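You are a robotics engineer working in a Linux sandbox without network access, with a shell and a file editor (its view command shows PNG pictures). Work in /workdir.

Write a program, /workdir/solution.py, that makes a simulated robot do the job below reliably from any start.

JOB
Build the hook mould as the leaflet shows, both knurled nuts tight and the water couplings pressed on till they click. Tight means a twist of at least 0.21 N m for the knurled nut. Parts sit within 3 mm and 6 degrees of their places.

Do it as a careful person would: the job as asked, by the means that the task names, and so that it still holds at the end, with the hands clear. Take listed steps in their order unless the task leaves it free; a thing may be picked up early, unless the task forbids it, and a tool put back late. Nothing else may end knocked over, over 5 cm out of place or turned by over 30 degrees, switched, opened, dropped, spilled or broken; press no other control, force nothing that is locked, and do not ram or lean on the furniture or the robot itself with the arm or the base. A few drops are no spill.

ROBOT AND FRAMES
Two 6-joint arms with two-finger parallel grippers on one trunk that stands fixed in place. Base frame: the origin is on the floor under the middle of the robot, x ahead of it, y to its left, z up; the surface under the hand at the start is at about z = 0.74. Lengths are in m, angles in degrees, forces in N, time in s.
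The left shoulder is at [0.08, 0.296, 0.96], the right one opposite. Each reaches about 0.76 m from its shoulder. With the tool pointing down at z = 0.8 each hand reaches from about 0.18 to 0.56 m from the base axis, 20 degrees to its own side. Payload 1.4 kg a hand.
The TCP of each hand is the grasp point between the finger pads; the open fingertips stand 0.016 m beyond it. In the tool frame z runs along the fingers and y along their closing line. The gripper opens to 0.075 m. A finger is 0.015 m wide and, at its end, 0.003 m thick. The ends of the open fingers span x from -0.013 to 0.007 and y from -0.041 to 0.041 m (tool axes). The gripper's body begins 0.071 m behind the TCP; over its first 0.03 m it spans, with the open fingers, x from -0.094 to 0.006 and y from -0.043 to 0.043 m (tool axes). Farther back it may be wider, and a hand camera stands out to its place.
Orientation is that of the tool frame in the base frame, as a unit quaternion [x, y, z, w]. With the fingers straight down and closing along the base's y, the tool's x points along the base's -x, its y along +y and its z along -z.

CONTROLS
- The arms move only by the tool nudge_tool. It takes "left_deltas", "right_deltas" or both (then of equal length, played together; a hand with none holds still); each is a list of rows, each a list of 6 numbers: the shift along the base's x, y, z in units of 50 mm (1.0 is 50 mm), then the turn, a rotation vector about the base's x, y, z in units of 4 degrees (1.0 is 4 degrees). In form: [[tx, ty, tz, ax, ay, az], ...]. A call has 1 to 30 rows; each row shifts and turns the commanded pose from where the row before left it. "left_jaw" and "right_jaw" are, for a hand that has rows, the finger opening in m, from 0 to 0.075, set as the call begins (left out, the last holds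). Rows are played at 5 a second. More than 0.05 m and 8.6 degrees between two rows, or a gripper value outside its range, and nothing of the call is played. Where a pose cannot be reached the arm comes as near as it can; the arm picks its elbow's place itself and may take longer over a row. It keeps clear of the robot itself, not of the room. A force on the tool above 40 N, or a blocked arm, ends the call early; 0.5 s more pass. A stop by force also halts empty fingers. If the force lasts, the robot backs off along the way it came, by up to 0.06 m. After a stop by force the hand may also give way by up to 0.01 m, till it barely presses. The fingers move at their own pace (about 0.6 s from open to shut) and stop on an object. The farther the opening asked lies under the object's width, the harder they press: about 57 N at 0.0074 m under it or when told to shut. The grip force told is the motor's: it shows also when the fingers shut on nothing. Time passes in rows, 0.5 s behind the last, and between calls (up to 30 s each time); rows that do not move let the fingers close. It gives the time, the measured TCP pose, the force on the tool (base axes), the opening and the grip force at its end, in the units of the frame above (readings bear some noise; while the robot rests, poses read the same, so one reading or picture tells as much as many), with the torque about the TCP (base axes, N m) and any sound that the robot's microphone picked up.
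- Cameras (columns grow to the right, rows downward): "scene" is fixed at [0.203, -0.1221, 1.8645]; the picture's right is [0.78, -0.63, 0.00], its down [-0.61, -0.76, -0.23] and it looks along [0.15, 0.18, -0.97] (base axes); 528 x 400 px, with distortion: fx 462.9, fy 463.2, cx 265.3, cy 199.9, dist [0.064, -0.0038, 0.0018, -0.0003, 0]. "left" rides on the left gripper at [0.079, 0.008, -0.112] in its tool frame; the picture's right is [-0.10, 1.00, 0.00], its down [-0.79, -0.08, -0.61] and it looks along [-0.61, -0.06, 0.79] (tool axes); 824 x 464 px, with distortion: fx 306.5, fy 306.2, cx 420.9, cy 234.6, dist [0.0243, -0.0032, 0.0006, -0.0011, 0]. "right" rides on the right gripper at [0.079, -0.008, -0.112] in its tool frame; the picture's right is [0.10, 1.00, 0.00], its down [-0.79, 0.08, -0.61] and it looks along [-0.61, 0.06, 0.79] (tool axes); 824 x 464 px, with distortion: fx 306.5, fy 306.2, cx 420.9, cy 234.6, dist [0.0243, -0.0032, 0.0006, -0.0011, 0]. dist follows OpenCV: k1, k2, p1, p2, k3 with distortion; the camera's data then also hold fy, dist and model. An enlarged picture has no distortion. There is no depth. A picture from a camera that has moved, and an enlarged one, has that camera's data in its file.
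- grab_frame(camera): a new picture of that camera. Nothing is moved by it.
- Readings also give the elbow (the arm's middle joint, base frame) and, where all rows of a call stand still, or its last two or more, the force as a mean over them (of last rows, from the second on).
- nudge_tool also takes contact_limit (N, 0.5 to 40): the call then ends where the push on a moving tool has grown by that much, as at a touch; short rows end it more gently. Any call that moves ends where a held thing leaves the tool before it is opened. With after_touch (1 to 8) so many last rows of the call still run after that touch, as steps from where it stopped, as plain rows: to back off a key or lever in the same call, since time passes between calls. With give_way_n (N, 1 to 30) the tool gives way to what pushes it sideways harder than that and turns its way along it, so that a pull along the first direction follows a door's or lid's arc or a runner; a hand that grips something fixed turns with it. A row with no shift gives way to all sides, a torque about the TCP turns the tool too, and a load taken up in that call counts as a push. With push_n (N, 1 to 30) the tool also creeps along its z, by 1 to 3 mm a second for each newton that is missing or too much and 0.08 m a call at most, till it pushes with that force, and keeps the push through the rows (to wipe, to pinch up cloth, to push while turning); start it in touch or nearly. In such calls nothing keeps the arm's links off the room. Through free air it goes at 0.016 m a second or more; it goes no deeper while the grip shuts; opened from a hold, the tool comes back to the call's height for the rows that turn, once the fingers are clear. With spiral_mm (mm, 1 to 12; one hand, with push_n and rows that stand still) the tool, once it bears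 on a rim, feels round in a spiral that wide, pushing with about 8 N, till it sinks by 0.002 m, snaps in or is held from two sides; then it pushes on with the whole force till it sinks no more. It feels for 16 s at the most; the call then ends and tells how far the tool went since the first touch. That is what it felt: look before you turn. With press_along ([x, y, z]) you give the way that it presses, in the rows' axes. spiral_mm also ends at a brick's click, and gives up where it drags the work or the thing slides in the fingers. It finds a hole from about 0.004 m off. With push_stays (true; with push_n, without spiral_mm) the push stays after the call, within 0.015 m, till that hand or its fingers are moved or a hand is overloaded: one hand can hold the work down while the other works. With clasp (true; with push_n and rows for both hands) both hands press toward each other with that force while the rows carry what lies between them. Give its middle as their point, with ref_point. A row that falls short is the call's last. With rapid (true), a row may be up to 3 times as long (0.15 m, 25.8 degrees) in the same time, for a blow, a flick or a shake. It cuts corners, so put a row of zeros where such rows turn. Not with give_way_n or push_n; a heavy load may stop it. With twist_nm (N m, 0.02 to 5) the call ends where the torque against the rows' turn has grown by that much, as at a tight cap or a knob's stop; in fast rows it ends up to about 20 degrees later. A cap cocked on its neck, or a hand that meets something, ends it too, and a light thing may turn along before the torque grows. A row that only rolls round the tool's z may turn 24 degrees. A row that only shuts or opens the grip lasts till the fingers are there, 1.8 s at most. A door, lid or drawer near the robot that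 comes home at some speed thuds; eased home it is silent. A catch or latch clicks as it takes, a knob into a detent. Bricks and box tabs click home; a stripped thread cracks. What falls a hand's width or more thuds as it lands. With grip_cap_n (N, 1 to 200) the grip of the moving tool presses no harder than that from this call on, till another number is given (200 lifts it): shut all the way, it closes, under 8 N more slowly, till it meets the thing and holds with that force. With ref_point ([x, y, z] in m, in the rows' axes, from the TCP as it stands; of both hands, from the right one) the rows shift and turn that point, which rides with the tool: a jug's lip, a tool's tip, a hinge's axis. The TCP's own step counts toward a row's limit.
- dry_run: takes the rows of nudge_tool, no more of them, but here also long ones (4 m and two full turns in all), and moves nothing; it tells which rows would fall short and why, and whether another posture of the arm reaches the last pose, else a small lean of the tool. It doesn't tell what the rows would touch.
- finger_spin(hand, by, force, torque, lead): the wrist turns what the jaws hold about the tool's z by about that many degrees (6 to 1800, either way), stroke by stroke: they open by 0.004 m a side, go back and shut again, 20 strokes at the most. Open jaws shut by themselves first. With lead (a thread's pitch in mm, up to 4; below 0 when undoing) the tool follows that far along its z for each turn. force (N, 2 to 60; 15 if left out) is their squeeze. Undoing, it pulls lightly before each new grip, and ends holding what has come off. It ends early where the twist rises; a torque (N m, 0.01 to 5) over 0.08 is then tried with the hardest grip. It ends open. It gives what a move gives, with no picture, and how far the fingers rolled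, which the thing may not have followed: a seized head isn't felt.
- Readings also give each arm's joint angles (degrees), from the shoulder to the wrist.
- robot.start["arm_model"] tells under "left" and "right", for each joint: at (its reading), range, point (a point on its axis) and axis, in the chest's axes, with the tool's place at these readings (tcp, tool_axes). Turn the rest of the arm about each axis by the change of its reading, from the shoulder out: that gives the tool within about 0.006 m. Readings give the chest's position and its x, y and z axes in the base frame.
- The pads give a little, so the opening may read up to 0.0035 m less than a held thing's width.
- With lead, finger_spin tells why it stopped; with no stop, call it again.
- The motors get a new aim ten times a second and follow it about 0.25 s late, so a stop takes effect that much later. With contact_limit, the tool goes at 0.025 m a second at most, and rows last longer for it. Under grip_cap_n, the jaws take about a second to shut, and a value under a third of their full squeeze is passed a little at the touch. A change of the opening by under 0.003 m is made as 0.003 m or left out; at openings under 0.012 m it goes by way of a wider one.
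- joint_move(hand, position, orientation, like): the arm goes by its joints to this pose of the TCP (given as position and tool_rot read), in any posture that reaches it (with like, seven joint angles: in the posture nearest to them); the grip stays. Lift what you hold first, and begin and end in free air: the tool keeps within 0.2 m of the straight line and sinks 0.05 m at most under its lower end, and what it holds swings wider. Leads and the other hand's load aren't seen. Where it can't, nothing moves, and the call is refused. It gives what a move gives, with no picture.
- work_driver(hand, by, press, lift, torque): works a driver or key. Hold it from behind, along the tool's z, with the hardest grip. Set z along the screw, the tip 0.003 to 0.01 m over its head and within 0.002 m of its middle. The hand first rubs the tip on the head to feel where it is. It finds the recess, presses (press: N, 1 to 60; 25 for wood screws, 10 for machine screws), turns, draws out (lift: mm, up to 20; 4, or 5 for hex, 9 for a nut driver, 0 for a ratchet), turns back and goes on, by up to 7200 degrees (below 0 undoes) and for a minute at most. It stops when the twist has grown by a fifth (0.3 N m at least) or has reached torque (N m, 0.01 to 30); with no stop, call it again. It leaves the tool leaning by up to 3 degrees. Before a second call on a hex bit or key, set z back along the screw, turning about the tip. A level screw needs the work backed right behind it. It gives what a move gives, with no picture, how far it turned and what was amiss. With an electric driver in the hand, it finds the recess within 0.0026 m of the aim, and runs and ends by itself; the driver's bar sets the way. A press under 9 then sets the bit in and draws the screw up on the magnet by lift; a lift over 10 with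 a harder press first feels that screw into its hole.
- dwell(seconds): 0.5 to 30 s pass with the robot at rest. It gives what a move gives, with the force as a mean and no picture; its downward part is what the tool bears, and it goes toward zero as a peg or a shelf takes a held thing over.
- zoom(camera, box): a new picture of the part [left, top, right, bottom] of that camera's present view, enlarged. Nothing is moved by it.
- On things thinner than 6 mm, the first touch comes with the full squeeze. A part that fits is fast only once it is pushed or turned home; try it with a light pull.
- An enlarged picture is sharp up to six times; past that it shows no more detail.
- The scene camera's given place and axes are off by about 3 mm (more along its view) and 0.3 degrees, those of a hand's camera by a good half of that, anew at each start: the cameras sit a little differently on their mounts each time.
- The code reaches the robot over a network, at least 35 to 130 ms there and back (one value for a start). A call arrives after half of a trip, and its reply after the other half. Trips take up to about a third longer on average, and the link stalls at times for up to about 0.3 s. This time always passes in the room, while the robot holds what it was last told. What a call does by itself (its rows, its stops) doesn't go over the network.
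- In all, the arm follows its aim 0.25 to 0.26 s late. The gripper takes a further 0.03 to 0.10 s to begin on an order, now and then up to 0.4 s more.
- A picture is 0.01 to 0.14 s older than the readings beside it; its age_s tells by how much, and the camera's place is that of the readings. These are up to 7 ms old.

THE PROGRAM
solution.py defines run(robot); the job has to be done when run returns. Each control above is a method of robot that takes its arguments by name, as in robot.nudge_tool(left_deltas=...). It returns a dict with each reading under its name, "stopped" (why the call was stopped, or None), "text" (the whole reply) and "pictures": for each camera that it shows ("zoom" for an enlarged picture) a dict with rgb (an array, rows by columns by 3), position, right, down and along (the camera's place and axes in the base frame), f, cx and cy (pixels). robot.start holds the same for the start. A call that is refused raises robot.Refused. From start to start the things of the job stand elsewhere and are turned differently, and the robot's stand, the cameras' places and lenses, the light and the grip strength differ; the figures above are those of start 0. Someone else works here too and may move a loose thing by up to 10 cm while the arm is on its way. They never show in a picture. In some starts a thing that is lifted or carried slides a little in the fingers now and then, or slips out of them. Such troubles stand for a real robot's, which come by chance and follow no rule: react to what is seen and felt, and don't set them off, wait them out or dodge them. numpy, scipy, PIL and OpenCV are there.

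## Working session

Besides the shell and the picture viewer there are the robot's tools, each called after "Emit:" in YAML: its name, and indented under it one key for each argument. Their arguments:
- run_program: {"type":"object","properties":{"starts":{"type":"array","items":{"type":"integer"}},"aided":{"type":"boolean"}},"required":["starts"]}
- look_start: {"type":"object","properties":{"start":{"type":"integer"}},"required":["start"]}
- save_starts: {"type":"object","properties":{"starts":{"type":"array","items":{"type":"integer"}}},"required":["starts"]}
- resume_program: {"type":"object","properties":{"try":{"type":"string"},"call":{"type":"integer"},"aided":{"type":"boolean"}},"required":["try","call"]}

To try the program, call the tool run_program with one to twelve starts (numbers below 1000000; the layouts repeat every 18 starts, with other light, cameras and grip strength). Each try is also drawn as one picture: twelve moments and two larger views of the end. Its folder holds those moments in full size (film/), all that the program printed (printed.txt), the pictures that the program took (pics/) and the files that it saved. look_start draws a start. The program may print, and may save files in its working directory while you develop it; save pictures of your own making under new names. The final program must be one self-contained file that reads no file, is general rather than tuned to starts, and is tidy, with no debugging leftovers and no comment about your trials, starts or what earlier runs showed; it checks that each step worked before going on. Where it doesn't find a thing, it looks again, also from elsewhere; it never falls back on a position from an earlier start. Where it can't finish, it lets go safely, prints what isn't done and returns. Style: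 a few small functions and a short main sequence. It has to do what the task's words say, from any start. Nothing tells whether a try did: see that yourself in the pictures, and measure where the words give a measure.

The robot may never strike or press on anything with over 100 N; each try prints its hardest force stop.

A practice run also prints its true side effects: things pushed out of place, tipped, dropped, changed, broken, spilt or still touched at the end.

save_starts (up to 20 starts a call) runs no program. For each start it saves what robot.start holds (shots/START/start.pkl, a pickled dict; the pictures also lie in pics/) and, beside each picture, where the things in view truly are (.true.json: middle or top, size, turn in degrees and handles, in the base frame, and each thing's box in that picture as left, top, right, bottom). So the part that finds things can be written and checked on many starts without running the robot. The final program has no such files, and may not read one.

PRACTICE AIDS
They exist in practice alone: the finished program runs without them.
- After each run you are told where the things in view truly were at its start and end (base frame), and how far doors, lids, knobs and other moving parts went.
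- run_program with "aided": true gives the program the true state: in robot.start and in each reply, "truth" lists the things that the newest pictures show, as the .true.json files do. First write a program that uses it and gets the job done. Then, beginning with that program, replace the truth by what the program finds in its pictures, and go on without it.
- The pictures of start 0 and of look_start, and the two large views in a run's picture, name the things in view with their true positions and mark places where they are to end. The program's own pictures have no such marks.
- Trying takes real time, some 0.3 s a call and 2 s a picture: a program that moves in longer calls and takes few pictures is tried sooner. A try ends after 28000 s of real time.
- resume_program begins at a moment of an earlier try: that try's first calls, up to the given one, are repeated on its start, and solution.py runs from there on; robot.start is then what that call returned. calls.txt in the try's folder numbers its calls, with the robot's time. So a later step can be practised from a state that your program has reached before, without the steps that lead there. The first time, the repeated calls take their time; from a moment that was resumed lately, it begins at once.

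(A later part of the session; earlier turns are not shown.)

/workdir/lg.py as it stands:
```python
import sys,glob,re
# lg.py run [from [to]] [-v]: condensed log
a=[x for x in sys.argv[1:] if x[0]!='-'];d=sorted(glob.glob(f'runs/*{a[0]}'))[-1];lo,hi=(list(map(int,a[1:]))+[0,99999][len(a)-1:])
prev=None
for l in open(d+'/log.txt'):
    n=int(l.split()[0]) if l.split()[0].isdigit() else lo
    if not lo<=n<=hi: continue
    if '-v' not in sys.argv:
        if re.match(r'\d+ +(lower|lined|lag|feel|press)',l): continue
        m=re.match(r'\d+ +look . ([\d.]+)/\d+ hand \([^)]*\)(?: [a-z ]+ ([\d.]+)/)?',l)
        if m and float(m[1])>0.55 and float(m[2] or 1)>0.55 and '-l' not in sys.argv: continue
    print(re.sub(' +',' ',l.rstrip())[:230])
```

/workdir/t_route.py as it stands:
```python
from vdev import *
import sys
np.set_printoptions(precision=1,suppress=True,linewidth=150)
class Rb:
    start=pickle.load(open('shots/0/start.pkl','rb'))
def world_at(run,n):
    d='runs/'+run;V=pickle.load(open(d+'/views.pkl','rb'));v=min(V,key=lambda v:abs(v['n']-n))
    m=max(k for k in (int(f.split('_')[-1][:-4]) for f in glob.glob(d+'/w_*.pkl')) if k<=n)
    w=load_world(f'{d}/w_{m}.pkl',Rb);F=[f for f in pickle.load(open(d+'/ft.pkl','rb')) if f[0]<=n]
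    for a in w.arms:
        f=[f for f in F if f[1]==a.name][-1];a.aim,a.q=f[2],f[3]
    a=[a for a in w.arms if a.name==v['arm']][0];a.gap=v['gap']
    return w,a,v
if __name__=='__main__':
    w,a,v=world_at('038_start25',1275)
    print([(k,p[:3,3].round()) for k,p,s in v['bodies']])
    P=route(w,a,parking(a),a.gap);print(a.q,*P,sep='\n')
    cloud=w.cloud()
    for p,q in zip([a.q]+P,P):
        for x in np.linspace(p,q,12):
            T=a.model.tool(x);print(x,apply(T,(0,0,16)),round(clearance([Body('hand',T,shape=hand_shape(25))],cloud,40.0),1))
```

```bash
cd /workdir && cat src/f_world.py src/g_plan.py
```

```text
class World:
    """What the robot believes: the base, the loose things on the table and the parts built in."""

    def __init__(self, arms):
        self.arms, self.base, self.loose, self.built = arms, None, [], {}
        self.table, self.fallen, self.lost_at = np.zeros(GRID.shape[:2], np.uint8), set(), {}
        self.dropped, self.failures = {}, []

    def bodies(self):
        return [self.base, *self.built, *self.loose]

    def missing(self, kind):
        held = [arm.held for arm in self.arms if arm.held]
        return COUNTS[kind] - sum(b.kind == kind for b in self.bodies() + held)

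    def cloud(self, without=None):
        """Points on all obstacles. Far places where no table was seen count as the leaflet's slope."""
        unknown = cv2.morphologyEx(np.uint8(GRID[..., 0] > 540) * (1 - self.table), cv2.MORPH_OPEN, np.ones((9, 9)))
        depth = 5 * cv2.distanceTransform(unknown, cv2.DIST_L2, 3)[::2, ::2]
        slope = (GRID[::2, ::2] + depth[..., None] * (0, 0, 1.7))[(depth > 0) & (depth < 130)]
        return np.vstack([slope] + [apply(b.pose, b.shape.skin) for b in self.bodies() if b is not without])

    def calibrate(self, views):
        """Learn a fresh arm's errors from its views of the base, and find the things in them."""
        best = 0, None, None
        for view in views:
            best = max(best, (*find_base(view), view), key=lambda b: b[0])
            if best[0] > 50:
                break
        merit, seen_from_base, view = best
        if merit < 25:
            return False
        if self.base is None:
            T = view.hand.pose @ inv(seen_from_base)
            self.base = Body("base", flat(*T[:2, 3], TABLE, heading(T)))
        options = [self.base.pose @ flat(0, 0, 0, a) @ seen_from_base for a in (0, 180)]
        self.update(view, min(options, key=lambda T: norm(to_twist(inv(T) @ view.hand.pose))))
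        self.search(view)
        done, rest = [view], [v for v in views if v is not view]
        while rest:
            view = min(rest, key=lambda v: min(norm(v.q - d.q) for d in done))
            rest.remove(view)
            if self.update(view):
                self.search(view)
                done.append(view)
        return True

    def update(self, view, start=None, hints=()):
        """Fit the hand, what it holds and everything it sees. Tells whether the picture bears that out."""
        arm, hand = view.arm, view.hand
        expected, prior, held = arm.model.tool(view.q), arm.model.expect(view.q), [arm.held] if arm.held else []
        hand.pose = expected if start is None else start
        if start is None and np.trace(prior[:3, :3]) > 6 and not held:
            hand.pose = inv(align(view, self.bodies(), [hand], hand.pose, prior)) @ hand.pose
        if start is None and self.astray(view, Hint(hand, prior, expected)):
            arm.model.loosen(0.5)
            prior = arm.model.expect(view.q)
        hints = [Hint(hand, prior, expected), *hints]
        for body in held:
            arm.feel(view)
            hints.append(Hint(body, np.full(6, 0.1), arm.grip, hand))
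        bodies = [b for b in self.bodies() if b is self.base or view.inside(view.project(apply(b.pose, b.shape.skin[::5])), -20).any()] + held
        before, eye = {b: b.pose for b in bodies}, view.camera[:3, 3]
        hints += [resting(b, b.sigma, eye) for b in bodies if b in self.loose]
        hints += [self.built[b].hint(b) for b in bodies if b in self.built]
        result = fit([view], bodies, hints, [hand], reaches=(7, 4, 2))
        share = result.overall
        for body in bodies:
            body.share = result.share[body] if result.seen[body] > min(0.12 * len(body.shape.points), 12) else None
            if share < 0.45 or result.share[body] < 0.45 or (held and body in self.loose):
                body.pose = before[body]
            elif body in self.loose:
                body.drop(eye)
                body.sigma = 0.6 + np.trace(result.covariance[body][:2, :2] / 2) ** 0.5
        SEEN(self, view, bodies, result, share)  #D
        if share < 0.45:
            return False
        arm.model.learn(view.q, hand.pose, result.covariance[hand])
        self.chart(view)
        return True

    def astray(self, view, hint):
        """Where the mould fits badly, try the hand some way off its expected pose, then the mould shifted on the table.

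        Tells whether it was the hand, which is then put there.
        """
        arm, hand, mould, start = view.arm, view.hand, [self.base, *self.built], view.hand.pose
        others = [hand, *self.loose] + [Body(b.kind, start @ arm.grip) for b in [arm.held] if b]
        first, slid = fit([view], mould, [hint], others, (5, 2)), carry_twist(inv(self.base.pose) @ start) * (20, 20, 0, 0, 0, 7)
        wide = np.diag([3, 3, 3, 0.7, 0.7, 0.7]) ** 2
        for doubt in (wide, slid @ slid.T + wide / 9) if first.overall < 0.55 and sum(first.seen.values()) > 120 else ():
            hand.pose = start
            hand.pose = inv(align(view, mould, others, start, doubt)) @ start
            share = fit([view], mould, [Hint(hand, doubt, start)], others, (5, 2)).overall
            NOTE("   astray", first.overall, share, to_twist(inv(start) @ hand.pose))  #D
            if doubt is wide and share > max(first.overall + 0.1, 0.5):
                return True
            if share > max(first.overall + 0.2, 0.58):
                shift = Body("base", start @ inv(hand.pose) @ self.base.pose).footing() @ inv(self.base.pose)
                NOTE("PRINT mould shifted", to_twist(inv(self.base.pose) @ shift @ self.base.pose))  #D
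                for body in mould:
                    body.pose = shift @ body.pose
        hand.pose = start
        return False

    def chart(self, view):
        """Mark where the view shows the bare table or a known thing on it."""
        tints = unexplained(view, [view.hand])
        near = norm(GRID - view.camera[:3, 3]) < 2.5 * (view.camera[2, 3] - TABLE)
        bare = np.uint8(near & (tints_at(view, tints, GRID) == BARE))
        self.table |= cv2.morphologyEx(bare, cv2.MORPH_OPEN, np.ones((5, 5)))
        for body in [self.base, *self.loose]:
            outline = cv2.convexHull(cells(apply(body.pose, np.vstack(body.shape.corners))).round().astype(np.int32))
            cv2.polylines(cv2.fillConvexPoly(self.table, outline, 1), [outline], True, 1, 5)

    def find(self, view, kinds, near=None, belief=None):
        """The thing of these kinds that the picture shows best besides the known bodies, if any.

        A belief takes part with a head start; a part that fell may lie in any stance, and on other things.
        """
        known, guesses = [*self.bodies(), view.hand], []
        tints = unexplained(view, known)
        for kind in kinds:
            for stance in STANCES[kind] if kind in self.fallen else STANCES[kind][:1]:
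                guesses += candidates(view, tints, kind, stance, near)
                if kind in self.dropped:
                    guesses += candidates(view, tints, kind, stance, near, self.relief())
            if kind in self.dropped and (near is None or norm((self.dropped[kind][:3, 3] - near)[:2]) < 25):
                guesses += beneath(view, kind, self.dropped[kind])
        found = [(merit(view, tints, body, known), body) for body in guesses]
        if belief:
            twin = Body(belief.kind, belief.pose, belief.stance, perched=belief.perched)
            found.append((1.12 * merit(view, tints, twin, known, 0.17), belief))
        return max([(0, None), *found], key=lambda f: f[0])[1]

    def relief(self):
        """How high the known things stand on each cell of GRID."""
        points = np.vstack([apply(b.pose, b.shape.skin) for b in self.bodies()])
        return cv2.morphologyEx(heights(points), cv2.MORPH_CLOSE, np.ones((3, 3)))

    def search(self, view, wanted=None):
        """Look again at the things that fit badly, forget those that are gone, and look for the missing."""
        for body in [b for b in self.loose if b.share is not None and b.share < 0.6]:
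            self.loose.remove(body)
            tints = unexplained(view, [*self.bodies(), view.hand])
            if likeness(view, tints, body.shape, body.stance, body.footing()[None], 100)[0] > 0.33:
                near = body.footing()[:3, 3] if body.share > 0.35 or COUNTS[body.kind] > 1 else None
                self.loose.append(self.find(view, lookalikes(body.kind, wanted), near, body) or body)
            else:
                self.lost_at[body.kind] = body.pose[:3, 3]
        for kind in SHAPES:
            while self.missing(kind) > 0 and (body := self.find(view, [kind])):
                self.loose.append(body)
        for body in self.loose:
            body.share = None

    def confirm(self, view, body):
        """Does a close view show the body about as it is believed to lie? If not, the belief is replaced."""
        self.loose.remove(body)
        best = self.find(view, lookalikes(body.kind), body.footing()[:3, 3], body)
        if best and best.kind == body.kind and best.stance is body.stance and best.perched == body.perched:
            yaw = yaw_between(best, body)
            if abs(yaw) < 8 and norm(best.pose[:3, 3] - body.pose[:3, 3]) < 12:
                yaw += heading(body.footing()) - heading(best.footing())
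                body.pose, best = best.footing() @ flat(0, 0, 0, yaw) @ body.stance, body
        self.loose.append(best) if best else self.lose(body)
        return best is body

    def lose(self, body, dropped=False):
        """Note where a part was last; from now on it may lie in any stance."""
        self.lost_at[body.kind] = body.pose[:3, 3]
        self.fallen.add(body.kind)
        if dropped:
            self.dropped[body.kind] = body.pose


def lookalikes(kind, wanted=None):
    """The kinds for which a thing may have been taken by mistake."""
    return [k for k, shape in SHAPES.items() if shape.tint == SHAPES[kind].tint and (k in (kind, wanted) or shape.tint == BLUE)]


def yaw_between(a, b):
    period = (TURNS[a.kind] or 1e-3) if lean(a.stance) < 1 else 360
    return (heading(a.footing()) - heading(b.footing()) + period / 2) % period - period / 2


class Seat:
    """Where a part belongs on an anchor, and how far above that it first meets a post, pin or rim."""

    def __init__(self, kind, anchor, place, entry):
        self.kind, self.anchor, self.place, self.entry = kind, anchor, place, entry
        self.lift = 9 if kind == "nut" else 0

    def poses(self):
        return [self.anchor.pose @ self.place @ flat(0, 0, 0, a) for a in range(0, 360, TURNS[self.kind] or 15)]

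    def nearest(self, T):
        """The one of the seat's equivalent poses that is most like T."""
        place, period = self.anchor.pose @ self.place, TURNS[self.kind] or 1e-3
        return place @ flat(0, 0, 0, round(heading(inv(place) @ T) / period) * period)

    def rise(self, body):
        """How far the body's highest corner stands above its place."""
        T = inv(self.nearest(body.pose)) @ body.pose
        return T[2, 3] - self.lift + np.abs(T[2, :2]) @ body.shape.high[:2]

    def hint(self, body):
        size = body.shape.high[:2].max()
        doubt = 0.4, 0.4, body.sigma, 50 * body.sigma / size, 50 * body.sigma / size, 20 / size
        return Hint(body, doubt, inv(self.anchor.pose) @ raised(self.nearest(body.pose), self.lift), self.anchor)


# ---------------------------------------------------------------- planning

HOVER = 55
ANY, ALONG, ACROSS = range(0, 180, 15), [90], [0]
ASKEW = 6  # the cost of a grasp that only serves to fetch a part nearer
PINCHES = {  # place along the part, height of the fingertips, directions of the closing line, width, cost
    "spacer": [(0, 14, ALONG, 30, 0), (0, 14, ACROSS, 56, 0.3), (0, 14, [65, 115], 50, ASKEW)],
    "ejector plate": [(0, 2.5, ACROSS, 50, 0), (0, 20, [69.7], 53, ASKEW)],
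    "pocket plate": [(0, 3, ACROSS, 56, 0), (0, 11.3, ALONG, 21, ASKEW)],
    "cover plate": [(0, 2.5, ACROSS, 56, 0), (NIPPLE, 13.5, ANY, 7.2, ASKEW), (-NIPPLE, 13.5, ANY, 7.2, ASKEW)],
    "insert": [(0, 8.5, ACROSS, 48, 0), (0, 8.5, ALONG, 36, 1.5), (0, 6, [68, 112], 55, ASKEW), (0, 6, [20, 160], 62, ASKEW)],
    "runner bar": [(0, 8.5, ACROSS, 48, 0), (0, 8.5, ALONG, 14, 1.5), (0, 6, [50, 70, 110, 130], 45, ASKEW)],
    "spring": [(0, 7, ANY, 15.6, 0)],
    "nut": [(0, 3.5, ANY, 29.4, 0)],
    "bush": [(0, 15, ANY, 22, 0)],
    "ring": [(0, 2.5, ANY, 46, 0)],
    "coupling": [(0, 4, ANY, 18, 0)],
}
BULK = HAND_POINTS[HAND_POINTS[:, 2] < 0]
BULK_SKIN, MOTOR_SKIN = (skin[skin[:, 2] < top][::step] for skin, top, step in ((hand_shape(40).skin, -50, 25), (MOTOR.skin, 99, 12)))


def pinches(kind, stance):
    if lean(stance) < 1:
        return PINCHES[kind]
    corners = apply(stance, np.vstack(SHAPES[kind].corners))
    (length, width, _), middle = np.ptp(corners, axis=0), (corners[:, 0].max() + corners[:, 0].min()) / 2
    tip = max(apply(stance, (0, 0, WAISTS[kind]))[2] - 6, 2)
    if TURNS[kind]:
        return [(0, tip, ACROSS, width, 0), (0, tip, ALONG, length, 0)]
    if lean(stance) > 100:
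        return [(0, tip, ANY, width, 0)]
    return [(0, tip, ACROSS, width, 0), (middle, tip, ALONG, length, ASKEW), (0, tip, [25, 155], width + 6, ASKEW + 2)]


def pinch(x, tip, yaw, tilt):
    """The hand's pose with the lowest corner of its fingers at the height `tip`."""
    return flat(x, 0, tip + 6 * np.abs(turn(1, tilt)[2]).sum(), yaw) @ pose(R=turn(1, 180 - tilt)) @ inv(PAD)


class Grasps:
    """The ways to take a part that rests in a stance, as poses of the hand in the part's frame."""

    def __init__(self, kind, stance):
        rows = [(inv(stance) @ pinch(x, tip, yaw + flip, tilt), width, cost, np.inf if abs(x) > 20 else 8)
                for x, tip, yaws, width, cost in pinches(kind, stance)
                for tilt in (-36, -30, -20, -10, 0, 10, 20, 30, 40, 48, 54) for yaw in yaws for flip in (0, 180)]
        self.pose, self.width, self.cost, risk = map(np.array, zip(*rows))
        self.seats = (self.cost < ASKEW) & (lean(stance) < 1)
        self.risk = np.where((self.cost >= ASKEW) & ("plate" in kind), risk, 0)  # of lifting, rather than dragging


class Move:
    """Take a body by a grasp and bring it to a goal: its seat, or a stance on the table."""

    def __init__(self, cost, arm, body, grasps, index, goal, stance=None, slides=False):
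        self.cost, self.arm, self.body, self.goal, self.stance = cost, arm, body, goal, stance
        self.origin = body.pose, body.stance
        self.grasp, self.width, self.drags = grasps.pose[index], grasps.width[index], slides and grasps.risk[index] > 0


def strain(arm, hands, rise):
    """How awkward poses of the hand are, also `rise` above; infinite where the arm cannot take them."""
    q = arm.model.roughly(hands)
    room = np.minimum(margin(q), margin(arm.model.roughly(raised(hands, rise))))
    cost = np.where(room > 0, 25 / (room.clip(0, 30) + 2.5) - 0.77 + 5 * (1 + hands[..., 2, 2]), np.inf)
    possible = np.isfinite(cost)
    free = np.minimum(arm.model.room(q[possible]), 20)
    clear = (apply(hands[possible], BULK)[..., 2].min(1) > TABLE + 6) & (free > 0)
    cost[possible] += np.where(clear, 2 - free / 10 + 3 * arm.model.blind(q[possible]), np.inf)
    return cost


def clearance(bodies, cloud, limit=12.0):
    solids = Solids(bodies)
    low, high = (solids.centres - solids.radii[:, None]).min(0), (solids.centres + solids.radii[:, None]).max(0)
    return solids.distance(cloud[np.all((cloud > low - limit) & (cloud < high + limit), 1)], limit).min(initial=limit)


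class Planner:
    """Finds the best move for one body: straight to a seat, or by way of a free spot on the table."""

    def __init__(self, world, body, goals, rise):
        self.world, self.body, self.goals, self.rise = world, body, np.array(goals), rise
        self.cloud, self.known = world.cloud(without=body), {}
        self.roof = cv2.dilate(heights(self.cloud + (0, 0, 8)), np.ones((5, 5)))
        self.free = 5 * cv2.distanceTransform(world.table * (heights(self.cloud) == 0), cv2.DIST_L2, 3)

    def crowding(self, place, grasp, width):
        wide, shut = (Body("hand", place @ grasp, shape=hand_shape(round(width + gap))) for gap in (8, 0))
        key = wide.pose.round(2).tobytes()
            room = min(clearance([wide, shut], self.cloud, 4.0), clearance([wide], apply(place, self.body.shape.skin), 3.5) + 0.5)
            self.known[key] = (4 - room) ** 2 / 2.5 if room > 0.8 else np.inf

    def nearness(self, arm, hands, shyness):
        """The cost of the gripper's body or the wrist's motor coming close to something."""
        skins = apply(hands, BULK_SKIN), apply(arm.model.motor(arm.model.roughly(hands)), MOTOR_SKIN)
        body, motor = (np.any(skin[..., 2] - TABLE < sample(self.roof, cells(skin)), 1) for skin in skins)
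        return np.where(motor, np.inf, shyness * body)

    def costs(self, places, grasps, rise, careful=True, shyness=6):
        """The cost for each arm, place of the body and grasp."""
        batches = [some_places[:, None] @ grasps.pose for some_places in np.array_split(places, len(places) // 20 + 1)]
        cost = np.array([np.vstack([strain(arm, hands, rise) for hands in batches]) for arm in self.world.arms])
        for arm, own, possible in zip(self.world.arms, cost, np.isfinite(cost)):
            if careful and possible.any():
                own[possible] += self.nearness(arm, np.vstack(batches)[possible], shyness)
        for i, j in zip(*np.nonzero(np.isfinite(cost).any(0))) if careful else ():
            cost[:, i, j] += self.crowding(places[i], grasps.pose[j], grasps.width[j])
        return cost

    def seating(self, grasps):
        """The cost of fitting the body; a push bends the wrist least where that stands right above it."""
        lever = norm((grasps.pose @ inv(TCP))[:, :2, 3] - (grasps.pose @ PAD)[:, :2, 3])
        slant = 5 * (1 + grasps.pose[:, 2, 2]) + (lever / 70) ** 2
        return 1.5 * self.costs(self.goals, grasps, self.rise, shyness=0) + np.where(grasps.seats, slant, np.inf)

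    def room(self, poses):
        """How far the body keeps from other things and from unseen places, at each of many poses."""
        skin = self.body.shape.skin[some(len(self.body.shape.skin), 150)]
        return sample(self.free, cells(apply(poses, skin))).min(1)

    def spots(self, stance):
        """Poses of the body on free parts of the table, round the base and round its present place."""
        x, y, yaw = *self.body.pose[:2, 3], heading(self.body.footing())
        ranges = ((260, -450, 0), (560, 450, 360), 200), ((x - 160, y - 120, yaw - 70), (x + 10, y + 120, yaw + 70), 100)
        found = []
        for low, high, count in ranges:
            x, y, yaw = RANDOM.uniform(low, high, (4000, 3)).T
            spots = pose(np.c_[x, y, 0 * x + TABLE], turn(2, yaw)) @ stance
            found.append(spots[(self.room(spots) > 16) & (x > 250)][:count])
        return np.vstack(found)

    @functools.cache
    def prospects(self, stance):
        """For the body in a stance: its grasps, the work that follows each, free spots and the work left from each."""
        kind, stance = self.body.kind, STANCES[self.body.kind][stance]
        grasps, spots = Grasps(kind, stance), self.spots(stance)
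        then = self.seating(grasps).min(1, keepdims=True)
        for k, other in enumerate(STANCES[kind]):
            if lean(other) < lean(stance) - 1:
                *_, places, left = self.prospects(k)
                put = 3 + self.costs(places, grasps, HOVER, False) + left[:, None] + np.where(grasps.cost < ASKEW, 0, np.inf)
                then = np.minimum(then, put.min(1, keepdims=True, initial=np.inf))
        later = 30 + norm(spots[:, :2, 3] - self.goals[0, :2, 3]) / 50 + lean(stance) / 6
        left = (self.costs(spots, grasps, HOVER, False) + grasps.cost + then).min((0, 2))
        return grasps, grasps.cost + then, later, spots, np.minimum(left, later)

    def best(self):
        body, arms = self.body, self.world.arms
        grasps = Grasps(body.kind, body.stance)
        take = self.costs(body.pose[None], grasps, HOVER) + grasps.cost
        for arm, T in self.world.failures:
            take[arms.index(arm)] += 2 * (np.sum((body.pose @ grasps.pose * T)[:, :3, :3], (1, 2)) > 2.8)
        total = take + self.seating(grasps)
        a, g, n = np.unravel_index(total.argmin(), total.shape)
        moves = [Move(total[a, g, n], arms[a], body, grasps, n, self.goals[g])]
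        for k, stance in enumerate(STANCES[body.kind] if moves[0].cost > 4 else ()):
            if stance is body.stance or lean(stance) < lean(body.stance) - 1:
                moves += self.detours(grasps, take, k)
        return min(moves, key=lambda move: move.cost)

    def detours(self, grasps, take, k):
        """The most promising moves that set the body down in its k-th stance."""
        (again, then, later, spots, left), stance, moves = self.prospects(k), STANCES[self.body.kind][k], []
        slides = np.array([grasps.risk.any() and self.slides(spot) for spot in spots], bool)
        shift = norm(spots[:, :2, 3] - self.body.pose[:2, 3])[:, None] * np.where(grasps.risk, 0.01, 0.002)
        shift += np.where(slides[:, None], 0, grasps.risk)
        shift[:, (grasps.cost >= ASKEW) & (stance is not self.body.stance)] = np.inf
        total = (take + self.costs(spots, grasps, HOVER, False) + shift).min((0, 2)) + left
        for i in np.argsort(total)[:60]:
            if total[i] + 4.5 >= min([move.cost for move in moves], default=np.inf):
                break
            first = take + self.costs(spots[i:i + 1], grasps, HOVER) + shift[i]
            rest = min((self.costs(spots[i:i + 1], again, HOVER) + then).min(), later[i])
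            a, _, n = np.unravel_index(first.argmin(), first.shape)
            if np.isfinite(first.min()):
                moves.append(Move(3 + first.min() + rest, self.world.arms[a], self.body, grasps, n, spots[i], stance, slides[i]))
        return moves

    def slides(self, goal):
        """Is the way free to drag the body over the table to the goal?"""
        near = abs(heading(inv(self.body.pose) @ goal)) < 75 and not self.body.perched
        return near and self.room(between(self.body.pose, goal, 12)[1:]).min() > 6


def lookout(world, point, distance, across=None):
    """An arm and a pose for it, chosen with some chance, from which its camera sees a point."""
    stands = [turn(2, yaw) @ turn(1, 180 - tilt) for yaw in range(0, 360, 20) for tilt in (-20, -10, 0, 10, 20)]
    hands = np.array([pose(point, R) @ pose((0.45 * distance - 60, 0, 112 - distance)) for R in stands])
    cost = np.array([strain(arm, hands, 20) for arm in world.arms]) + RANDOM.uniform(0, 1.5, (2, len(hands)))
    if across is not None:
        cost += 8 * np.abs(hands[:, :3, 1] @ turn(2, across)[:, 1]) ** 2
    cloud = world.cloud()
    for a, i in zip(*np.unravel_index(np.argsort(cost, axis=None)[:40], cost.shape)):
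        if np.isfinite(cost[a, i]) and clearance([Body("hand", hands[i], shape=hand_shape(70))], cloud) > 11:
            return world.arms[a], hands[i]
    return None, None


def stroke(world, nut, chance):
    """The arm and the poses of its hand, relative to a nut, that make the longest handy turn round it."""
    options, place = [], pose(nut.pose[:3, 3])
    for arm in world.arms:
        for tilt in range(-30, 31, 10):
            hands = np.array([pinch(0, PINCHES["nut"][0][1], yaw, tilt) for yaw in range(0, -720, -8)])
            free = np.isfinite(strain(arm, place @ hands, 20)) & (margin(arm.model.roughly(place @ hands)) > 6)
            marks = "".join(map(str, 1 * free))
            run = max(marks.split("0"), key=len)[:25]
            options.append((len(run) - abs(tilt) / 3 - RANDOM.uniform(0, chance), arm, hands[marks.index(run):][:len(run)]))
    return max(options, key=lambda option: option[0])[1:]


def between(a, b, count):
    """Poses from a to b."""
    return a @ from_twists(np.linspace(0, 1, count + 1)[:, None] * to_twist(inv(a) @ b))


def route(world, arm, goal, gap):
    """Joint waypoints to the goal: the lowest way that keeps the hand and its load clear of everything."""
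    cloud, ends = world.cloud(), (arm.pose, arm.model.tool(goal))

    def room(q):
        T = arm.model.tool(q)
        bodies = [Body("hand", T, shape=hand_shape(round(gap))), Body("motor", arm.model.motor(q), shape=MOTOR)]
        bodies += [Body(b.kind, T @ arm.grip) for b in [arm.held] if b]
        lowest = min(apply(b.pose, np.vstack(b.shape.corners))[:, 2].min() for b in bodies)
        return min(clearance(bodies, cloud, 18.0), lowest - TABLE, arm.model.room(q) + 10)

    need, best = np.minimum([room(arm.q) - 1, room(goal) - 1], 15), (-np.inf, None)
    for level in min(T[2, 3] for T in ends) + np.array([0, 30, 60, 90, 120, 160, 220]):
        up, over = (arm.model.joints(raised(T, max(level - T[2, 3], 0))) for T in ends)
        across = enumerate(way := steps_between(up, over))
        least = min([room(q) - max(need.min(), 7.5 * min(k, len(way) - 1 - k, 2)) for k, q in across] +
                    [room(q) - n for leg, n in zip(((arm.q, up), (over, goal)), need) for q in steps_between(*leg)[1:-1]])
        best = max(best, (least, [up, up, over, over, goal]), key=lambda b: b[0])
        if least >= 0:
            break
    return best[1]


def steps_between(a, b):
    return np.linspace(a, b, int(np.abs(b - a) @ (9, 9, 8, 4.5, 3.5, 2) / 25) + 2)
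```

```bash
cd /workdir && cat src/h_work.py
```

```text
# ---------------------------------------------------------------- handling parts

def travel(world, arm, T, jaw=None):
    """Go to a pose (or to joint angles) round all obstacles, once the other arm is out of the way."""
    for other in world.arms:
        if other is not arm and norm(other.aim - parking(other)) > 1:
            other.play(route(world, other, parking(other), other.gap))
    if np.abs(arm.aim - arm.q).max() > (6 if arm.held else 2):
        arm.aim = arm.q
    path = route(world, arm, arm.model.joints(T) if T.ndim == 2 else T, max(arm.gap, jaw or 0))
    arm.play([q + (arm.aim - arm.q) * bool(arm.held) for q in path], jaw=jaw, rest=1)


def parking(arm):
    return np.array([30 * arm.side, -20, 75, 85, 0, 0.0])


def miss(arm, T):
    """How far the fingers, or the ends of what they hold, are off sideways, and how far too high."""
    span = min(arm.held.shape.high[:2].max(), 106) * (TURNS[arm.held.kind] > 0) if arm.held else 10
    point = (arm.grip if arm.held else PAD)[:3, 3]
    shift = apply(arm.pose, point) - apply(T, point)
    return norm(shift[:2]) + span * np.radians(abs(heading(arm.pose @ inv(T)))), shift[2]


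def settle(arm, T, tolerance, tries=7):
    """Work the soft arm onto a pose, but ease off if something holds it up. Gives how far off it stays."""
    goal, sag = arm.model.joints(T), arm.aim - arm.q
    for _ in range(tries):
        aside, above = miss(arm, T)
        if aside < tolerance and abs(above) < tolerance + 0.5:
            break
        if np.abs(arm.aim - arm.q - sag).max() > 4 + (arm.held.shape.high[0] / 20 if arm.held else 0):
            NOTE("PRINT held up", arm.aim - arm.q, sag, aside, above)  #D
            arm.play([arm.q + sag], step=15)
            break
        arm.play([arm.aim + (goal - arm.q) * (1 if norm(goal - arm.q) > 1.5 else 0.8)], step=15)
    return np.abs(miss(arm, T)).max()


def glance(world, arm):
    view = arm.look()
    view.good = world.update(view)
    return view


def survey(world, arm, attempt):
    """Look over the arm's side of the table, each attempt from slightly different places."""
    views = []
    try:
        for x, y, yaw in ((250, 90, 0), (250, 370, 0), (380, 390, 0), (430, 420, -90), (430, 220, -90), (360, 110, 0)):
            T = flat(x + 10 * attempt, (y - 35 * attempt) * arm.side, 980, yaw * arm.side) @ DOWN
            arm.play([arm.model.joints(T)], jaw=0)
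            views.append(arm.look())
        arm.play([parking(arm)])
    except Trouble as trouble:
        print(trouble)
        return False
    return world.calibrate([views[i] for i in (5, 1, 2, 0, 4, 3)])


def pick(world, move):
    arm, body = move.arm, move.body
    planned, gap = body.pose, move.width + 11
    travel(world, arm, raised(planned @ move.grasp, HOVER), jaw=gap)
    body.sigma = max(body.sigma, 2.5)
    view = glance(world, arm)
    if not world.confirm(view, body):
        world.search(view)
        raise Trouble(f"the {body.kind} is not where it was")
    for height, tolerance in ((18, 1.5), (0, 0.9)):
        if not TURNS[body.kind] and lean(body.stance) < 1:
            body.pose = pose(body.pose[:3, 3], planned[:3, :3])
        if settle(arm, raised(body.pose @ move.grasp, height), tolerance) > 4.5 + max(height / 4, 3 * (lean(body.stance) > 1)):
            raise Trouble(f"the fingers do not get round the {body.kind}")
        if height:
            view = glance(world, arm)
            if body.share is not None and body.share < 0.35 and not arm.model.blind(arm.q):
                world.confirm(view, body)
                raise Trouble(f"the {body.kind} is no longer there")
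    arm.jaw(0, GRIP.get(body.kind, 200))
    if not 0.25 * move.width < arm.gap < move.width + 2.5:
        raise Trouble(f"the fingers missed the {body.kind}")
    arm.model.loosen(0.1)
    body.sigma = 2
    view = arm.look()
    world.update(view, hints=[Hint(body, (9, 0.3, 9, 9, 9, 9), inv(move.grasp), view.hand, move.grasp @ PAD)])
    world.loose.remove(body)
    arm.held, arm.grip, arm.fit_share = body, inv(view.hand.pose) @ body.pose, max(body.share or 0, 0.6)
    arm.unloaded = arm.model.errors.copy(), arm.model.doubt.copy()
    arm.model.loosen(0.03 + body.shape.high[0] / 600)


def let_go(world, arm, gap, rise):
    """Open the fingers without a jerk and draw them straight up."""
    arm.play([arm.q], step=15)
    if arm.held:
        arm.held, (arm.model.errors, arm.model.doubt) = None, arm.unloaded
    arm.jaw(gap)
    T = arm.pose
    arm.play([arm.model.joints(raised(T, h)) for h in np.linspace(0, rise, 5)[1:]], step=15)


def lower(arm, T, top, bottom):
    """Let the held part down from `top` to `bottom` above its place. Gives the height at which it stays."""
    height = top
    while height > bottom:
        height = max(height - (3 if top - height < 8 else 8), bottom)
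        arm.play([arm.aim + arm.model.joints(raised(T, height)) - arm.q], step=10)
        NOTE("   lower", height, miss(arm, T))  #D
        if miss(arm, T)[1] > height + 4:
            break
    return miss(arm, T)[1]


def bear(arm, T, loads, step=25):
    """Lean on what is touched, over the pose T, with one load (force and torque in base axes) after another."""
    q = arm.model.joints(raised(T, miss(arm, T)[1]))
    give = leverage(q, arm.grip[:3, 3] if arm.held else (0, 0, 16)) / STIFFNESS[:, None]
    arm.play([q + arm.sag + give @ load for load in np.reshape(loads, (-1, 6))], step)
    return miss(arm, T)


def circling(arm, side, down):
    """Loads that press down while they push round in a circle and twist to and fro."""
    twist = side * 0.07 * bool(arm.held and TURNS[arm.held.kind])
    return [(side * np.cos(a), side * np.sin(a), -down, 0, 0, twist * np.sin(2.5 * a)) for a in np.arange(17) * np.pi / 4]


def rub(arm, T):
    """Rub the held part round on what stops it, ever harder, till it sinks or slides too far."""
    start = bear(arm, T, (0, 0, -2.5, 0, 0, 0))[1]
    for side in (0.8, 1.1, 1.4, 1.8, 2.3, 3, 4):
        aside, height = bear(arm, T, circling(arm, side, 2.5))
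        NOTE("   rub", side, aside, height)  #D
        if height < start - 2 or aside > 4 + side:
            break
    return bear(arm, T, (0, 0, -2.5, 0, 0, 0))[1] < start - 2


def clicked(arm):
    return "snap" in arm.heard or "click" in arm.heard


def press(arm, T, force):
    """Press the held part home, ever harder, till it clicks or the force is reached, as far as the soft arm can."""
    lever = leverage(arm.q, arm.grip[:3, 3])[:, :3]
    force = min(force, 0.13 / norm(lever.T @ np.radians(lever[:, 2] / STIFFNESS)))
    for down in np.linspace(0, force, 4 if force <= 20 else 6)[1:]:
        bear(arm, T, circling(arm, 1.5, down))
        NOTE("   press", down, miss(arm, T), arm.heard)  #D
        if clicked(arm):
            break
    return bear(arm, T, (0, 0, 0, 0, 0, 0))[1]


def line_up(world, arm, target, height, tolerance):
    """Bring the held part over its place, by sight."""
    for above in (height + 8, height, height):
        settle(arm, raised(target() @ inv(arm.grip), above), tolerance + (above - height) / 8)
        glance(world, arm)
        NOTE("   lined", above, miss(arm, target() @ inv(arm.grip)))  #D
        if above == height and miss(arm, target() @ inv(arm.grip))[0] < tolerance:
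            break
    settle(arm, raised(target() @ inv(arm.grip), height), tolerance)
    arm.sag = arm.aim - arm.q


def put_in(world, move, seat):
    arm, body = move.arm, move.body
    tolerance = PLAY.get(body.kind, 0.9)

    def target():
        return seat.nearest(move.goal)

    settle(arm, raised(arm.pose, 25), 3)
    side = target() @ inv(arm.grip) @ pose((0, 45 * (body.shape.high[0] > 50), 0))
    travel(world, arm, raised(side, seat.entry + 18))
    glance(world, arm)
    for attempt in range(4):
        line_up(world, arm, target, seat.entry + 2.5, tolerance)
        T, arm.heard = target() @ inv(arm.grip), ""
        height = lower(arm, T, seat.entry + 2.5, -4)
        snug = SNUG.get(body.kind, 1)
        while height > snug and rub(arm, T):
            height = lower(arm, T, miss(arm, T)[1], -4)
        if height < snug + 2.5:
            height = press(arm, T, PRESS.get(body.kind, 6))
        NOTE("   ended", height)  #D
        limit = 5.8 if body.shape.high[0] > 50 else 3.2 + 1.2 * attempt + 2 * (body.kind == "spring")
        if clicked(arm) if body.kind == "coupling" else height < seat.lift + limit:
            break
        arm.play([arm.model.joints(raised(T, seat.entry + 8)) + arm.sag], step=10)
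    else:
        raise Trouble(f"the {body.kind} does not go in")
    body.pose, world.built[body] = arm.pose @ arm.grip, seat
    body.pose = raised(seat.nearest(body.pose), seat.lift)
    let_go(world, arm, move.width + 7, 45)
    if not inspect(world, arm, body) and body.kind != "coupling":
        del world.built[body]
        body.pose = raised(seat.nearest(body.pose), seat.entry + 5)
        world.lose(body, dropped=True)
        raise Trouble(f"the {body.kind} has not gone right down")


def twist(arm, path, size):
    """Turn the gripped nut along a path, `size` waypoints at a time. Gives how far it went and the last torque."""
    for k in range(size, len(path) + size - 1, size):
        try:
            arm.play(path[k - size + 1:k + 1], step=26)
        except Trouble:
            return k, 0
        torque = STIFFNESS[5] * (arm.aim - arm.sag - arm.q)[5]
        NOTE("   stroke", k, "gap", arm.gap, torque, arm.aim - arm.sag - arm.q, np.array(arm.reply[arm.name + "_moment"]))  #D
        if torque > TIGHT:
            break
    return k, torque


def screw(world, nut, chance, till=None):
    """Turn a nut down to `till` mm above its seat, or till it is tight. Tells whether it already was."""
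    (arm, hands), seat = stroke(world, nut, chance), world.built[nut]
    travel(world, arm, raised(pose(nut.pose[:3, 3]) @ hands[0], 28), jaw=44)
    for count in range(16):
        nut.sigma = 1.5
        if glance(world, arm).good and (nut.share or 0) > 0.4:
            seat.lift = max((inv(seat.nearest(nut.pose)) @ nut.pose)[2, 3], 0)
        nut.pose, nut.sigma = raised(pose(nut.pose[:3, 3] * (1, 1, 0)), seat.nearest(nut.pose)[2, 3] + seat.lift), 0.5
        NOTE("   nut", count, seat.lift)  #D
        if till and seat.lift < till:
            return let_go(world, arm, 44, 30)
        poses = [raised(nut.pose @ H, max(-seat.lift, -k / 30)) for k, H in enumerate(hands)]
        if not count:
            settle(arm, raised(poses[0], 17), 2.5)
        if settle(arm, poses[0], 1.5) > 4:
            raise Trouble("the fingers do not get round a nut")
        arm.sag = arm.aim - arm.q
        path = [arm.model.joints(T) + arm.sag for T in poses]
        arm.jaw(0)
        if not 25 < arm.gap < 32:
            raise Trouble("the fingers missed a nut")
        k, torque = twist(arm, path, len(path) - 1 if seat.lift > 2.3 else 2)
        if torque > TIGHT and seat.lift < 2.3:
            let_go(world, arm, 44, 30)
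            return count == 0 and k <= 4
        arm.play([arm.q + arm.sag], step=15)
        arm.jaw(44)
        arm.play(path[:k][::-1], step=26)
        seat.lift = max(seat.lift - k / 30, 0)
    raise Trouble("a nut does not get tight")


def tighten(world):
    """Bring both nuts near the cover, which one alone would tip; then tighten them in turn till both stay tight."""
    nuts, turns, failures = [b for b in world.built if b.kind == "nut"], 0, 0
    while turns < 10 and failures < 5:
        try:
            if screw(world, nuts[turns % 2], 6 * failures, 2.3 if turns < 2 else None) and turns > 2:
                return True
            turns += 1
        except Trouble as trouble:
            print(trouble)
            clear_hands(world)
            failures += 1
    return False


def inspect(world, arm, body):
    """Check that a built-in part has gone right down; a plate is looked at from the side."""
    seat = world.built[body]
    for attempt in range(3):
        if attempt or body.shape.high[0] > 50:
            arm, T = lookout(world, body.pose[:3, 3], 210, heading(world.base.pose))
            if not arm:
                continue
            travel(world, arm, T, jaw=70)
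        body.sigma = 1.5
        glance(world, arm)
        body.sigma = 0.2
        NOTE("   seated", body.share, seat.rise(body), to_twist(inv(seat.nearest(body.pose)) @ body.pose))  #D
        if seat.rise(body) < 2.8 + attempt / 2 and (body.share or 0) > (0.64 - attempt / 25 if TURNS[body.kind] else 0.45):
            return True
    return False


def put_down(world, move):
    arm, body = move.arm, move.body
    T = move.goal @ inv(arm.grip)
    if move.drags:
        arm.play([arm.model.joints(P @ inv(arm.grip)) for P in between(body.pose, move.goal, 12)], step=10)
    else:
        settle(arm, raised(arm.pose, 25), 3)
        travel(world, arm, raised(T, 25))
        glance(world, arm)
        settle(arm, raised(T, 6), 2)
        lower(arm, T, 6, -12)
    body.pose, body.stance, body.sigma, body.perched = arm.pose @ arm.grip, move.stance, 3, False
    body.pose = body.footing() @ body.stance
    world.loose.append(body)
    world.fallen.add(body.kind)
    let_go(world, arm, move.width + 9, 45)
    glance(world, arm)


def clear_hands(world):
    """Open the fingers of the hand at work and lift it."""
    for arm in [a for a in world.arms if norm(a.aim - parking(a)) > 1] * 3:
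        try:
            return let_go(world, arm, max(arm.gap + 10, 30), 30)
        except Trouble as trouble:
            print(trouble)


def recover(world, move, slipped):
    """Leave the hand empty and clear of everything after a step has failed."""
    arm, body = move.arm, move.body
    if not slipped:
        world.failures.append((arm, move.origin[0] @ move.grasp))
    if arm.held and not slipped and arm.gap > 0.25 * move.width:
        (move.goal, move.stance), move.drags = move.origin, False
        try:
            return put_down(world, move)
        except Trouble as trouble:
            print(trouble)
    if arm.held:
        body.pose = arm.pose @ arm.grip
        world.lose(body, dropped=True)
    clear_hands(world)


def hunt(world, kind):
    """Look for a missing part: round the place where it was last, then all over the table."""
    grid = np.array([(x, y, TABLE) for x in (270, 430, 590) for y in range(-525, 526, 150)])
    last = np.r_[world.lost_at.get(kind, world.base.pose[:3, 3])[:2], TABLE]
    around = [last + (70 * k * np.cos(a), 70 * k * np.sin(a), 0) for k, a in zip((0, 0, 1, 1, 1, 1), np.arange(6) * np.pi / 2)]
    for point in [*around, *grid[np.argsort(norm(grid - last))]]:
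        arm, T = lookout(world, point, RANDOM.uniform(220, 280))
        if arm:
            travel(world, arm, T, jaw=70)
            view = glance(world, arm)
            if view.good:
                world.search(view, kind)
        if any(b.kind == kind for b in world.loose):
            return True
    world.fallen.add(kind)
    world.dropped.setdefault(kind, pose(last))
    return False


TIGHT = 0.35  # N m at the wrist, of which its friction takes less than 0.1
GRIP = {"spring": 20}
PRESS = {"nut": 3, "insert": 20, "runner bar": 20, "spring": 3, "bush": 26, "ring": 20, "coupling": 28}
SNUG = {"insert": 4.7, "runner bar": 4.7, "spring": 4.7, "bush": 8.3, "ring": 4.7, "coupling": 6.5, "nut": 10.5}
PLAY = {"insert": 0.8, "runner bar": 0.6, "bush": 0.6, "ring": 0.8}
STEPS = (  # part, the part that carries it, its places on that, height above them of the first touch
    ("spacer", "base", [flat(k * POST, 0, 16) for k in (-1, 1)], 82),
    ("ejector plate", "base", [flat(0, 0, 16)], 30),
    ("spring", "base", [flat(k * GUIDE, 0, 26) for k in (-1, 1)], 18),
    ("pocket plate", "base", [flat(0, 0, 46)], 52),
    ("insert", "pocket plate", [flat(x, 0, 10, 180 * (x < 0)) for x in POCKETS], 15),
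    ("runner bar", "pocket plate", [flat(0, 0, 10)], 6),
    ("cover plate", "base", [flat(0, 0, 72)], 26),
    ("nut", "base", [flat(k * POST, 0, 84) for k in (-1, 1)], 14),
    ("bush", "cover plate", [flat(0, 0, 0.5)], 11.5),
    ("ring", "bush", [flat(0, 0, 11.5)], 18.5),
    ("coupling", "cover plate", [flat(k * NIPPLE, 0, 12) for k in (-1, 1)], 10),
)


def open_seats(world, kind, carrier, places, entry):
    anchor = next(b for b in world.bodies() if b.kind == carrier)
    taken = [seat.place for seat in world.built.values()]
    return [Seat(kind, anchor, place, entry) for place in places if not any(place is t for t in taken)]


def choose(world, seats):
    goals = [T for seat in seats for T in seat.poses()]
    bodies = [b for b in world.loose if b.kind == seats[0].kind]
    move = min((Planner(world, b, goals, seats[0].entry + 20).best() for b in bodies), key=lambda m: m.cost)
    if not np.isfinite(move.cost):
        world.loose.remove(move.body)
        world.lose(move.body)
        raise Trouble(f"there is no way to take the {move.body.kind}")
    return move, min(seats, key=lambda s: norm((s.poses()[0] - move.goal)[:3, 3]))


def build(world, step):
    """Put in all parts of one kind, trying again after whatever goes wrong."""
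    kind = step[0]
    for _ in range(8 * len(step[2]) + 14):
        seats, move = open_seats(world, *step), None
        if not seats:
            return True
        MARK(world, kind)  #D
        try:
            if not any(b.kind == kind for b in world.loose) and not any(hunt(world, kind) for _ in range(3)):
                print(f"no {kind} was found")
                return False
            move, seat = choose(world, seats)
            PLAN(world, move)  #D
            pick(world, move)
            put_in(world, move, seat) if move.stance is None else put_down(world, move)
            world.failures.clear()
        except Trouble as trouble:
            print(trouble)
            if move:
                recover(world, move, "left the tool" in str(trouble))
    return False


def assemble(world):
    """Do the leaflet's steps in their order. Gives what is left undone."""
    undone = []
    for k, step in enumerate(STEPS):
        if step[0] == STOP: return MARK(world, STOP)  #D
        if not build(world, step):
            return undone + [f"the {later[0]}" for later in STEPS[k:]]
        if step[0] == "nut" and not tighten(world):
            undone.append("tightening the nuts")
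    return undone


def withdraw(world):
    for arm in world.arms:
        try:
            arm.play(route(world, arm, parking(arm), arm.gap) if world.base else [parking(arm)])
        except Trouble as trouble:
            print(trouble)


def run(robot):
    world = World([Arm(robot, name) for name in ("left", "right")])
    withdraw(world)
    if all(any(survey(world, arm, attempt) for attempt in range(4)) for arm in world.arms):
        undone = assemble(world)
    else:
        undone = ["everything, as the mould base was not found"]
    withdraw(world)
    print("Not done: " + ", ".join(undone) if undone else "The mould is built.")
```

```bash
cd /workdir && cp -r src tmp/src_ctx10 && cat crop.py ed.py t_w.py | head -60 && python lg.py 047_start253 740 900 | cut -c1-170 | head -70
```

```text
import sys
from vdev import *
from t_route import Rb
def view_at(run,n):
    d=sorted(glob.glob(f'/workdir/runs/*{run}'))[-1];V=pickle.load(open(d+'/views.pkl','rb'));v=min(V,key=lambda v:abs(v['n']-n))
    return make_view(d,v)
def make_view(d,v):
    a=fake_arm(v['arm']);a.q,a.gap,a.mount=v['q'],v['gap'],v['mount']
    view=View(load(d+'/'+v['file'][:-4]),a);view.hand.pose=v['hand'];view.n=v['n']
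    view.bodies=[Body(k,T,min(STANCES[k],key=lambda s:np.abs(s-st).max())) for k,T,st in v['bodies']]
    return view
def crop(view,p,bodies=None,r=45,size=300):
    u=view.project(np.array(p,float)[None])[0];im=draw(view,bodies,[view.hand],4) if bodies else cv2.resize(view.rgb[...,::-1],None,fx=4,fy=4,interpolation=cv2.INTER_CUBIC)
    im=cv2.getRectSubPix(im,(8*r,8*r),tuple(4*u));im=cv2.resize(im,(size,size));cv2.putText(im,str(view.n),(4,20),0,0.7,(0,255,255),2);return im
if __name__=='__main__':
    ims=[]
    for a in sys.argv[1:]:
        run,n,x,y=a.split(',');v=view_at(run,int(n));ims.append(crop(v,(float(x),float(y),748)))
    mont(ims,'/workdir/tmp/z.png',5,300)
def sub(f,a,b):
    f='/workdir/src/'+[x for x in __import__('os').listdir('/workdir/src') if x[0]==f][0] if len(f)==1 else f
    s=open(f).read();assert s.count(a)==1,(f,s.count(a),a);open(f,'w').write(s.replace(a,b))
def cut(f,a,b,new):
    f='/workdir/src/'+[x for x in __import__('os').listdir('/workdir/src') if x[0]==f][0] if len(f)==1 else f
    s=open(f).read();i=s.index(a);j=s.index(b,i+1) if b else len(s);open(f,'w').write(s[:i]+new+s[j:])
from t_route import *
run=sys.argv[1]
for n in sys.argv[3:]:
    m=min((int(f.split('_')[-1][:-4]) for f in glob.glob(f'runs/{run}/w_*.pkl')),key=lambda k:abs(k-int(n)))
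    w=load_world(f'runs/{run}/w_{m}.pkl',Rb)
    print(m,'base',w.base.pose[:2,3],*[f'{b.kind}{b.pose[:3,3]}{"P"*b.perched}{lean(b.stance):.0f}' for b in w.loose if b.kind[:3] in sys.argv[2]],w.fallen,list(w.dropped))
740 MARK insert t=1120 cpu=99
742 look l 0.03/26 hand (0.3 0.0 0.3 -0.0 0.1 0.0) runner bar:0.04
744 PLAN left insert (530.9 171.2) cost 3.79 w 48 tilt 30 to (421.3 66.8) tilt 30
757 astray 0.37 0.63 (6.8 2.1 4.9 0.2 0.1 -0.5)
786 ended -0.88
790 astray 0.38 0.76 (6.3 1.7 5.0 0.4 -0.1 -0.4)
790 seated 0.79 0.66 (0.3 -0.1 0.2 -0.2 -1.1 0.1)
790 MARK insert t=1182 cpu=105
792 look l 0.30/62 hand (-0.3 -1.0 -0.4 0.1 -0.1 0.1) runner bar:0.30 nut:0.41
794 astray 0.19 0.72 (0.7 -1.3 -2.4 0.6 -0.8 -0.3)
794 PLAN left insert (689.5 290.2) cost 21.38 w 55 tilt 44 to (292.6 46.6) stage 0>0 tilt 54
796 look l 0.15/182 hand (-0.1 0.0 0.0 -0.0 -0.0 0.0) insert 0.17/154 true(20.7 4.9 -12.5 -8.9 -11.9) nut:0.06 insert:0.17
796 PRINT the insert is not where it was
799 MARK insert t=1200 cpu=109
801 look l 0.19/203 hand (-1.7 0.2 -1.7 -0.1 -0.4 -0.2) base:0.07 spacer:0.21 pocket plate:0.02 coupling:0.04 cover plate:0.39 runner bar:0.05
803 look l 0.54/31 hand (-1.2 -0.5 -1.4 0.2 -0.2 -0.0)
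811 astray 0.33 0.77 (2.4 2.7 4.9 0.1 0.0 -0.3)
815 PLAN right insert (327.5 -33.1) cost 14.47 w 35.30 tilt 47 to (299.0 -126.7) stage 180>90 tilt 42
824 look r 0.66/841 hand (0.5 0.6 -0.5 -0.0 -0.1 -0.1) insert 0.53/67 true(64.4 -32.7 60.7 -3.6 -174.7)
832 PRINT the fingers missed the insert
835 MARK insert t=1270 cpu=127
835 PLAN right insert (338.1 -37.2) cost 16.18 w 35.30 tilt 49 to (296.5 -97.9) stage 180>90 tilt 36
841 look r 0.65/774 hand (0.4 0.4 -0.3 -0.0 0.0 -0.1) insert 0.44/69 true(65.7 -30.0 61.0 -0.9 -178.4) insert:0.44
849 PRINT the fingers missed the insert
852 MARK insert t=1291 cpu=132
852 PLAN left insert (336.3 -39.7) cost 16.81 w 35.30 tilt 47 to (324.8 261.3) stage 180>90 tilt 42
855 astray 0.31 0.71 (-2.3 1.3 -4.9 0.5 0.1 0.3)
868 PRINT held up (-0.6 4.0 2.9 5.7 6.6 -1.1) (0.3 1.0 0.7 1.8 2.0 0.2) 10.02 9.28
869 PRINT the fingers do not get round the insert
872 MARK insert t=1324 cpu=138
872 PLAN right insert (337.7 -41.8) cost 18.48 w 35.30 tilt 47 to (291.2 -125.5) stage 180>90 tilt 42
885 PRINT the fingers missed the insert
888 MARK insert t=1354 cpu=144
888 PLAN left insert (336.1 -39.8) cost 18.84 w 35.30 tilt 49 to (294.0 130.5) stage 180>90 tilt 42
899 PRINT held up (0.2 3.2 1.9 3.4 4.7 -0.5) (-0.0 -0.1 0.2 -1.0 -0.2 1.1) 9.88 11.26
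900 PRINT the fingers do not get round the insert
```

```bash
cd /workdir && python lg.py 047_start259 1085 1125 -v | cut -c1-200 | head -50
```

```text
1087 look l 0.46/42 hand (-0.2 -0.0 -0.0 0.0 -0.0 -0.0) coupling 0.60/42
1091 feel 0.60 [np.float64(0.74)] (0.1 -0.1 -0.1 -0.0 0.1 0.0)
1091 look l 0.72/487 hand (0.5 0.6 0.5 0.1 0.1 0.0) coupling 0.73/42
1093 feel 0.74 [np.float64(0.73)] (0.0 -0.1 -0.0 -0.0 0.0 0.0)
1093 look l 0.72/517 hand (-0.1 0.1 0.2 -0.0 -0.1 0.0) coupling 0.72/44
1093 lined 20.50 (1.4 20.5)
1095 feel 0.73 [np.float64(0.69)] (0.0 -0.0 0.0 -0.0 0.0 0.0)
1095 look l 0.71/532 hand (0.4 0.2 0.2 0.0 0.0 -0.0) coupling 0.70/44
1095 lined 12.50 (1.1 11.3)
1098 feel 0.71 [np.float64(0.67)] (-0.0 -0.0 0.0 0.0 0.0 -0.0)
1098 look l 0.69/524 hand (-0.2 0.9 -0.1 -0.0 -0.1 -0.1) coupling 0.66/47 ejector plate:0.32
1098 lined 12.50 (0.5 11.6)
1099 lower 9.50 (0.7 11.0)
1100 lower 6.50 (2.0 7.2)
1101 lower 3.50 (1.9 7.0)
1102 lower -4 (1.7 5.0)
1103 press 6.61 (2.9 2.7)
1104 press 13.22 (1.9 -0.5)
1105 keys ['stopped', 'text', 'time_s', 'chest position', 'chest axes', 'heard', 'stops so far', 'stopped in row 4 (left hand)', 'truth', 'pictures'] snap
1105 ! nudge_tool stopped in row 4 (left hand): the force on the tool passed its limit at 40 N (the readings are from after the stop); the commanded pose is now the measured one heard: snap
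1105 PRINT stopped in row 4 (left hand): the force on the tool passed its limit at 40 N (the readings are from after the stop); the commanded pose is now the measured one
1107 keys ['stopped', 'text', 'time_s', 'chest position', 'chest axes', 'heard', 'stops so far', 'truth', 'pictures'] pop
1107 ! nudge_tool None heard: pop
1112 feel 0.69 [np.float64(0.64)] (-0.1 -0.0 0.0 -0.0 0.1 0.0)
1112 look l 0.50/47 hand (-0.0 -0.0 -0.0 0.0 -0.0 -0.0) coupling 0.63/47
1114 lower 3 (0.6 3.5)
1115 lower 0 (0.5 0.2)
1116 lower -3 (1.0 -1.2)
1117 lower -11 (1.0 -1.9)
1121 look l 0.43/49 hand (-0.1 -0.1 -0.0 0.0 -0.0 -0.0) coupling 0.54/49
1121 MARK coupling t=1798 cpu=159
1121 PLAN left coupling (508.7 357.4) cost 1.34 w 18 tilt 20 to (446.7 -69.6) tilt 20
1123 look l 0.50/47 hand (-0.0 -0.3 -0.2 0.1 0.0 -0.0) coupling 0.63/47
1125 look l 0.58/51 hand (-0.0 0.0 -0.0 -0.0 -0.0 0.0) coupling 0.72/51
```

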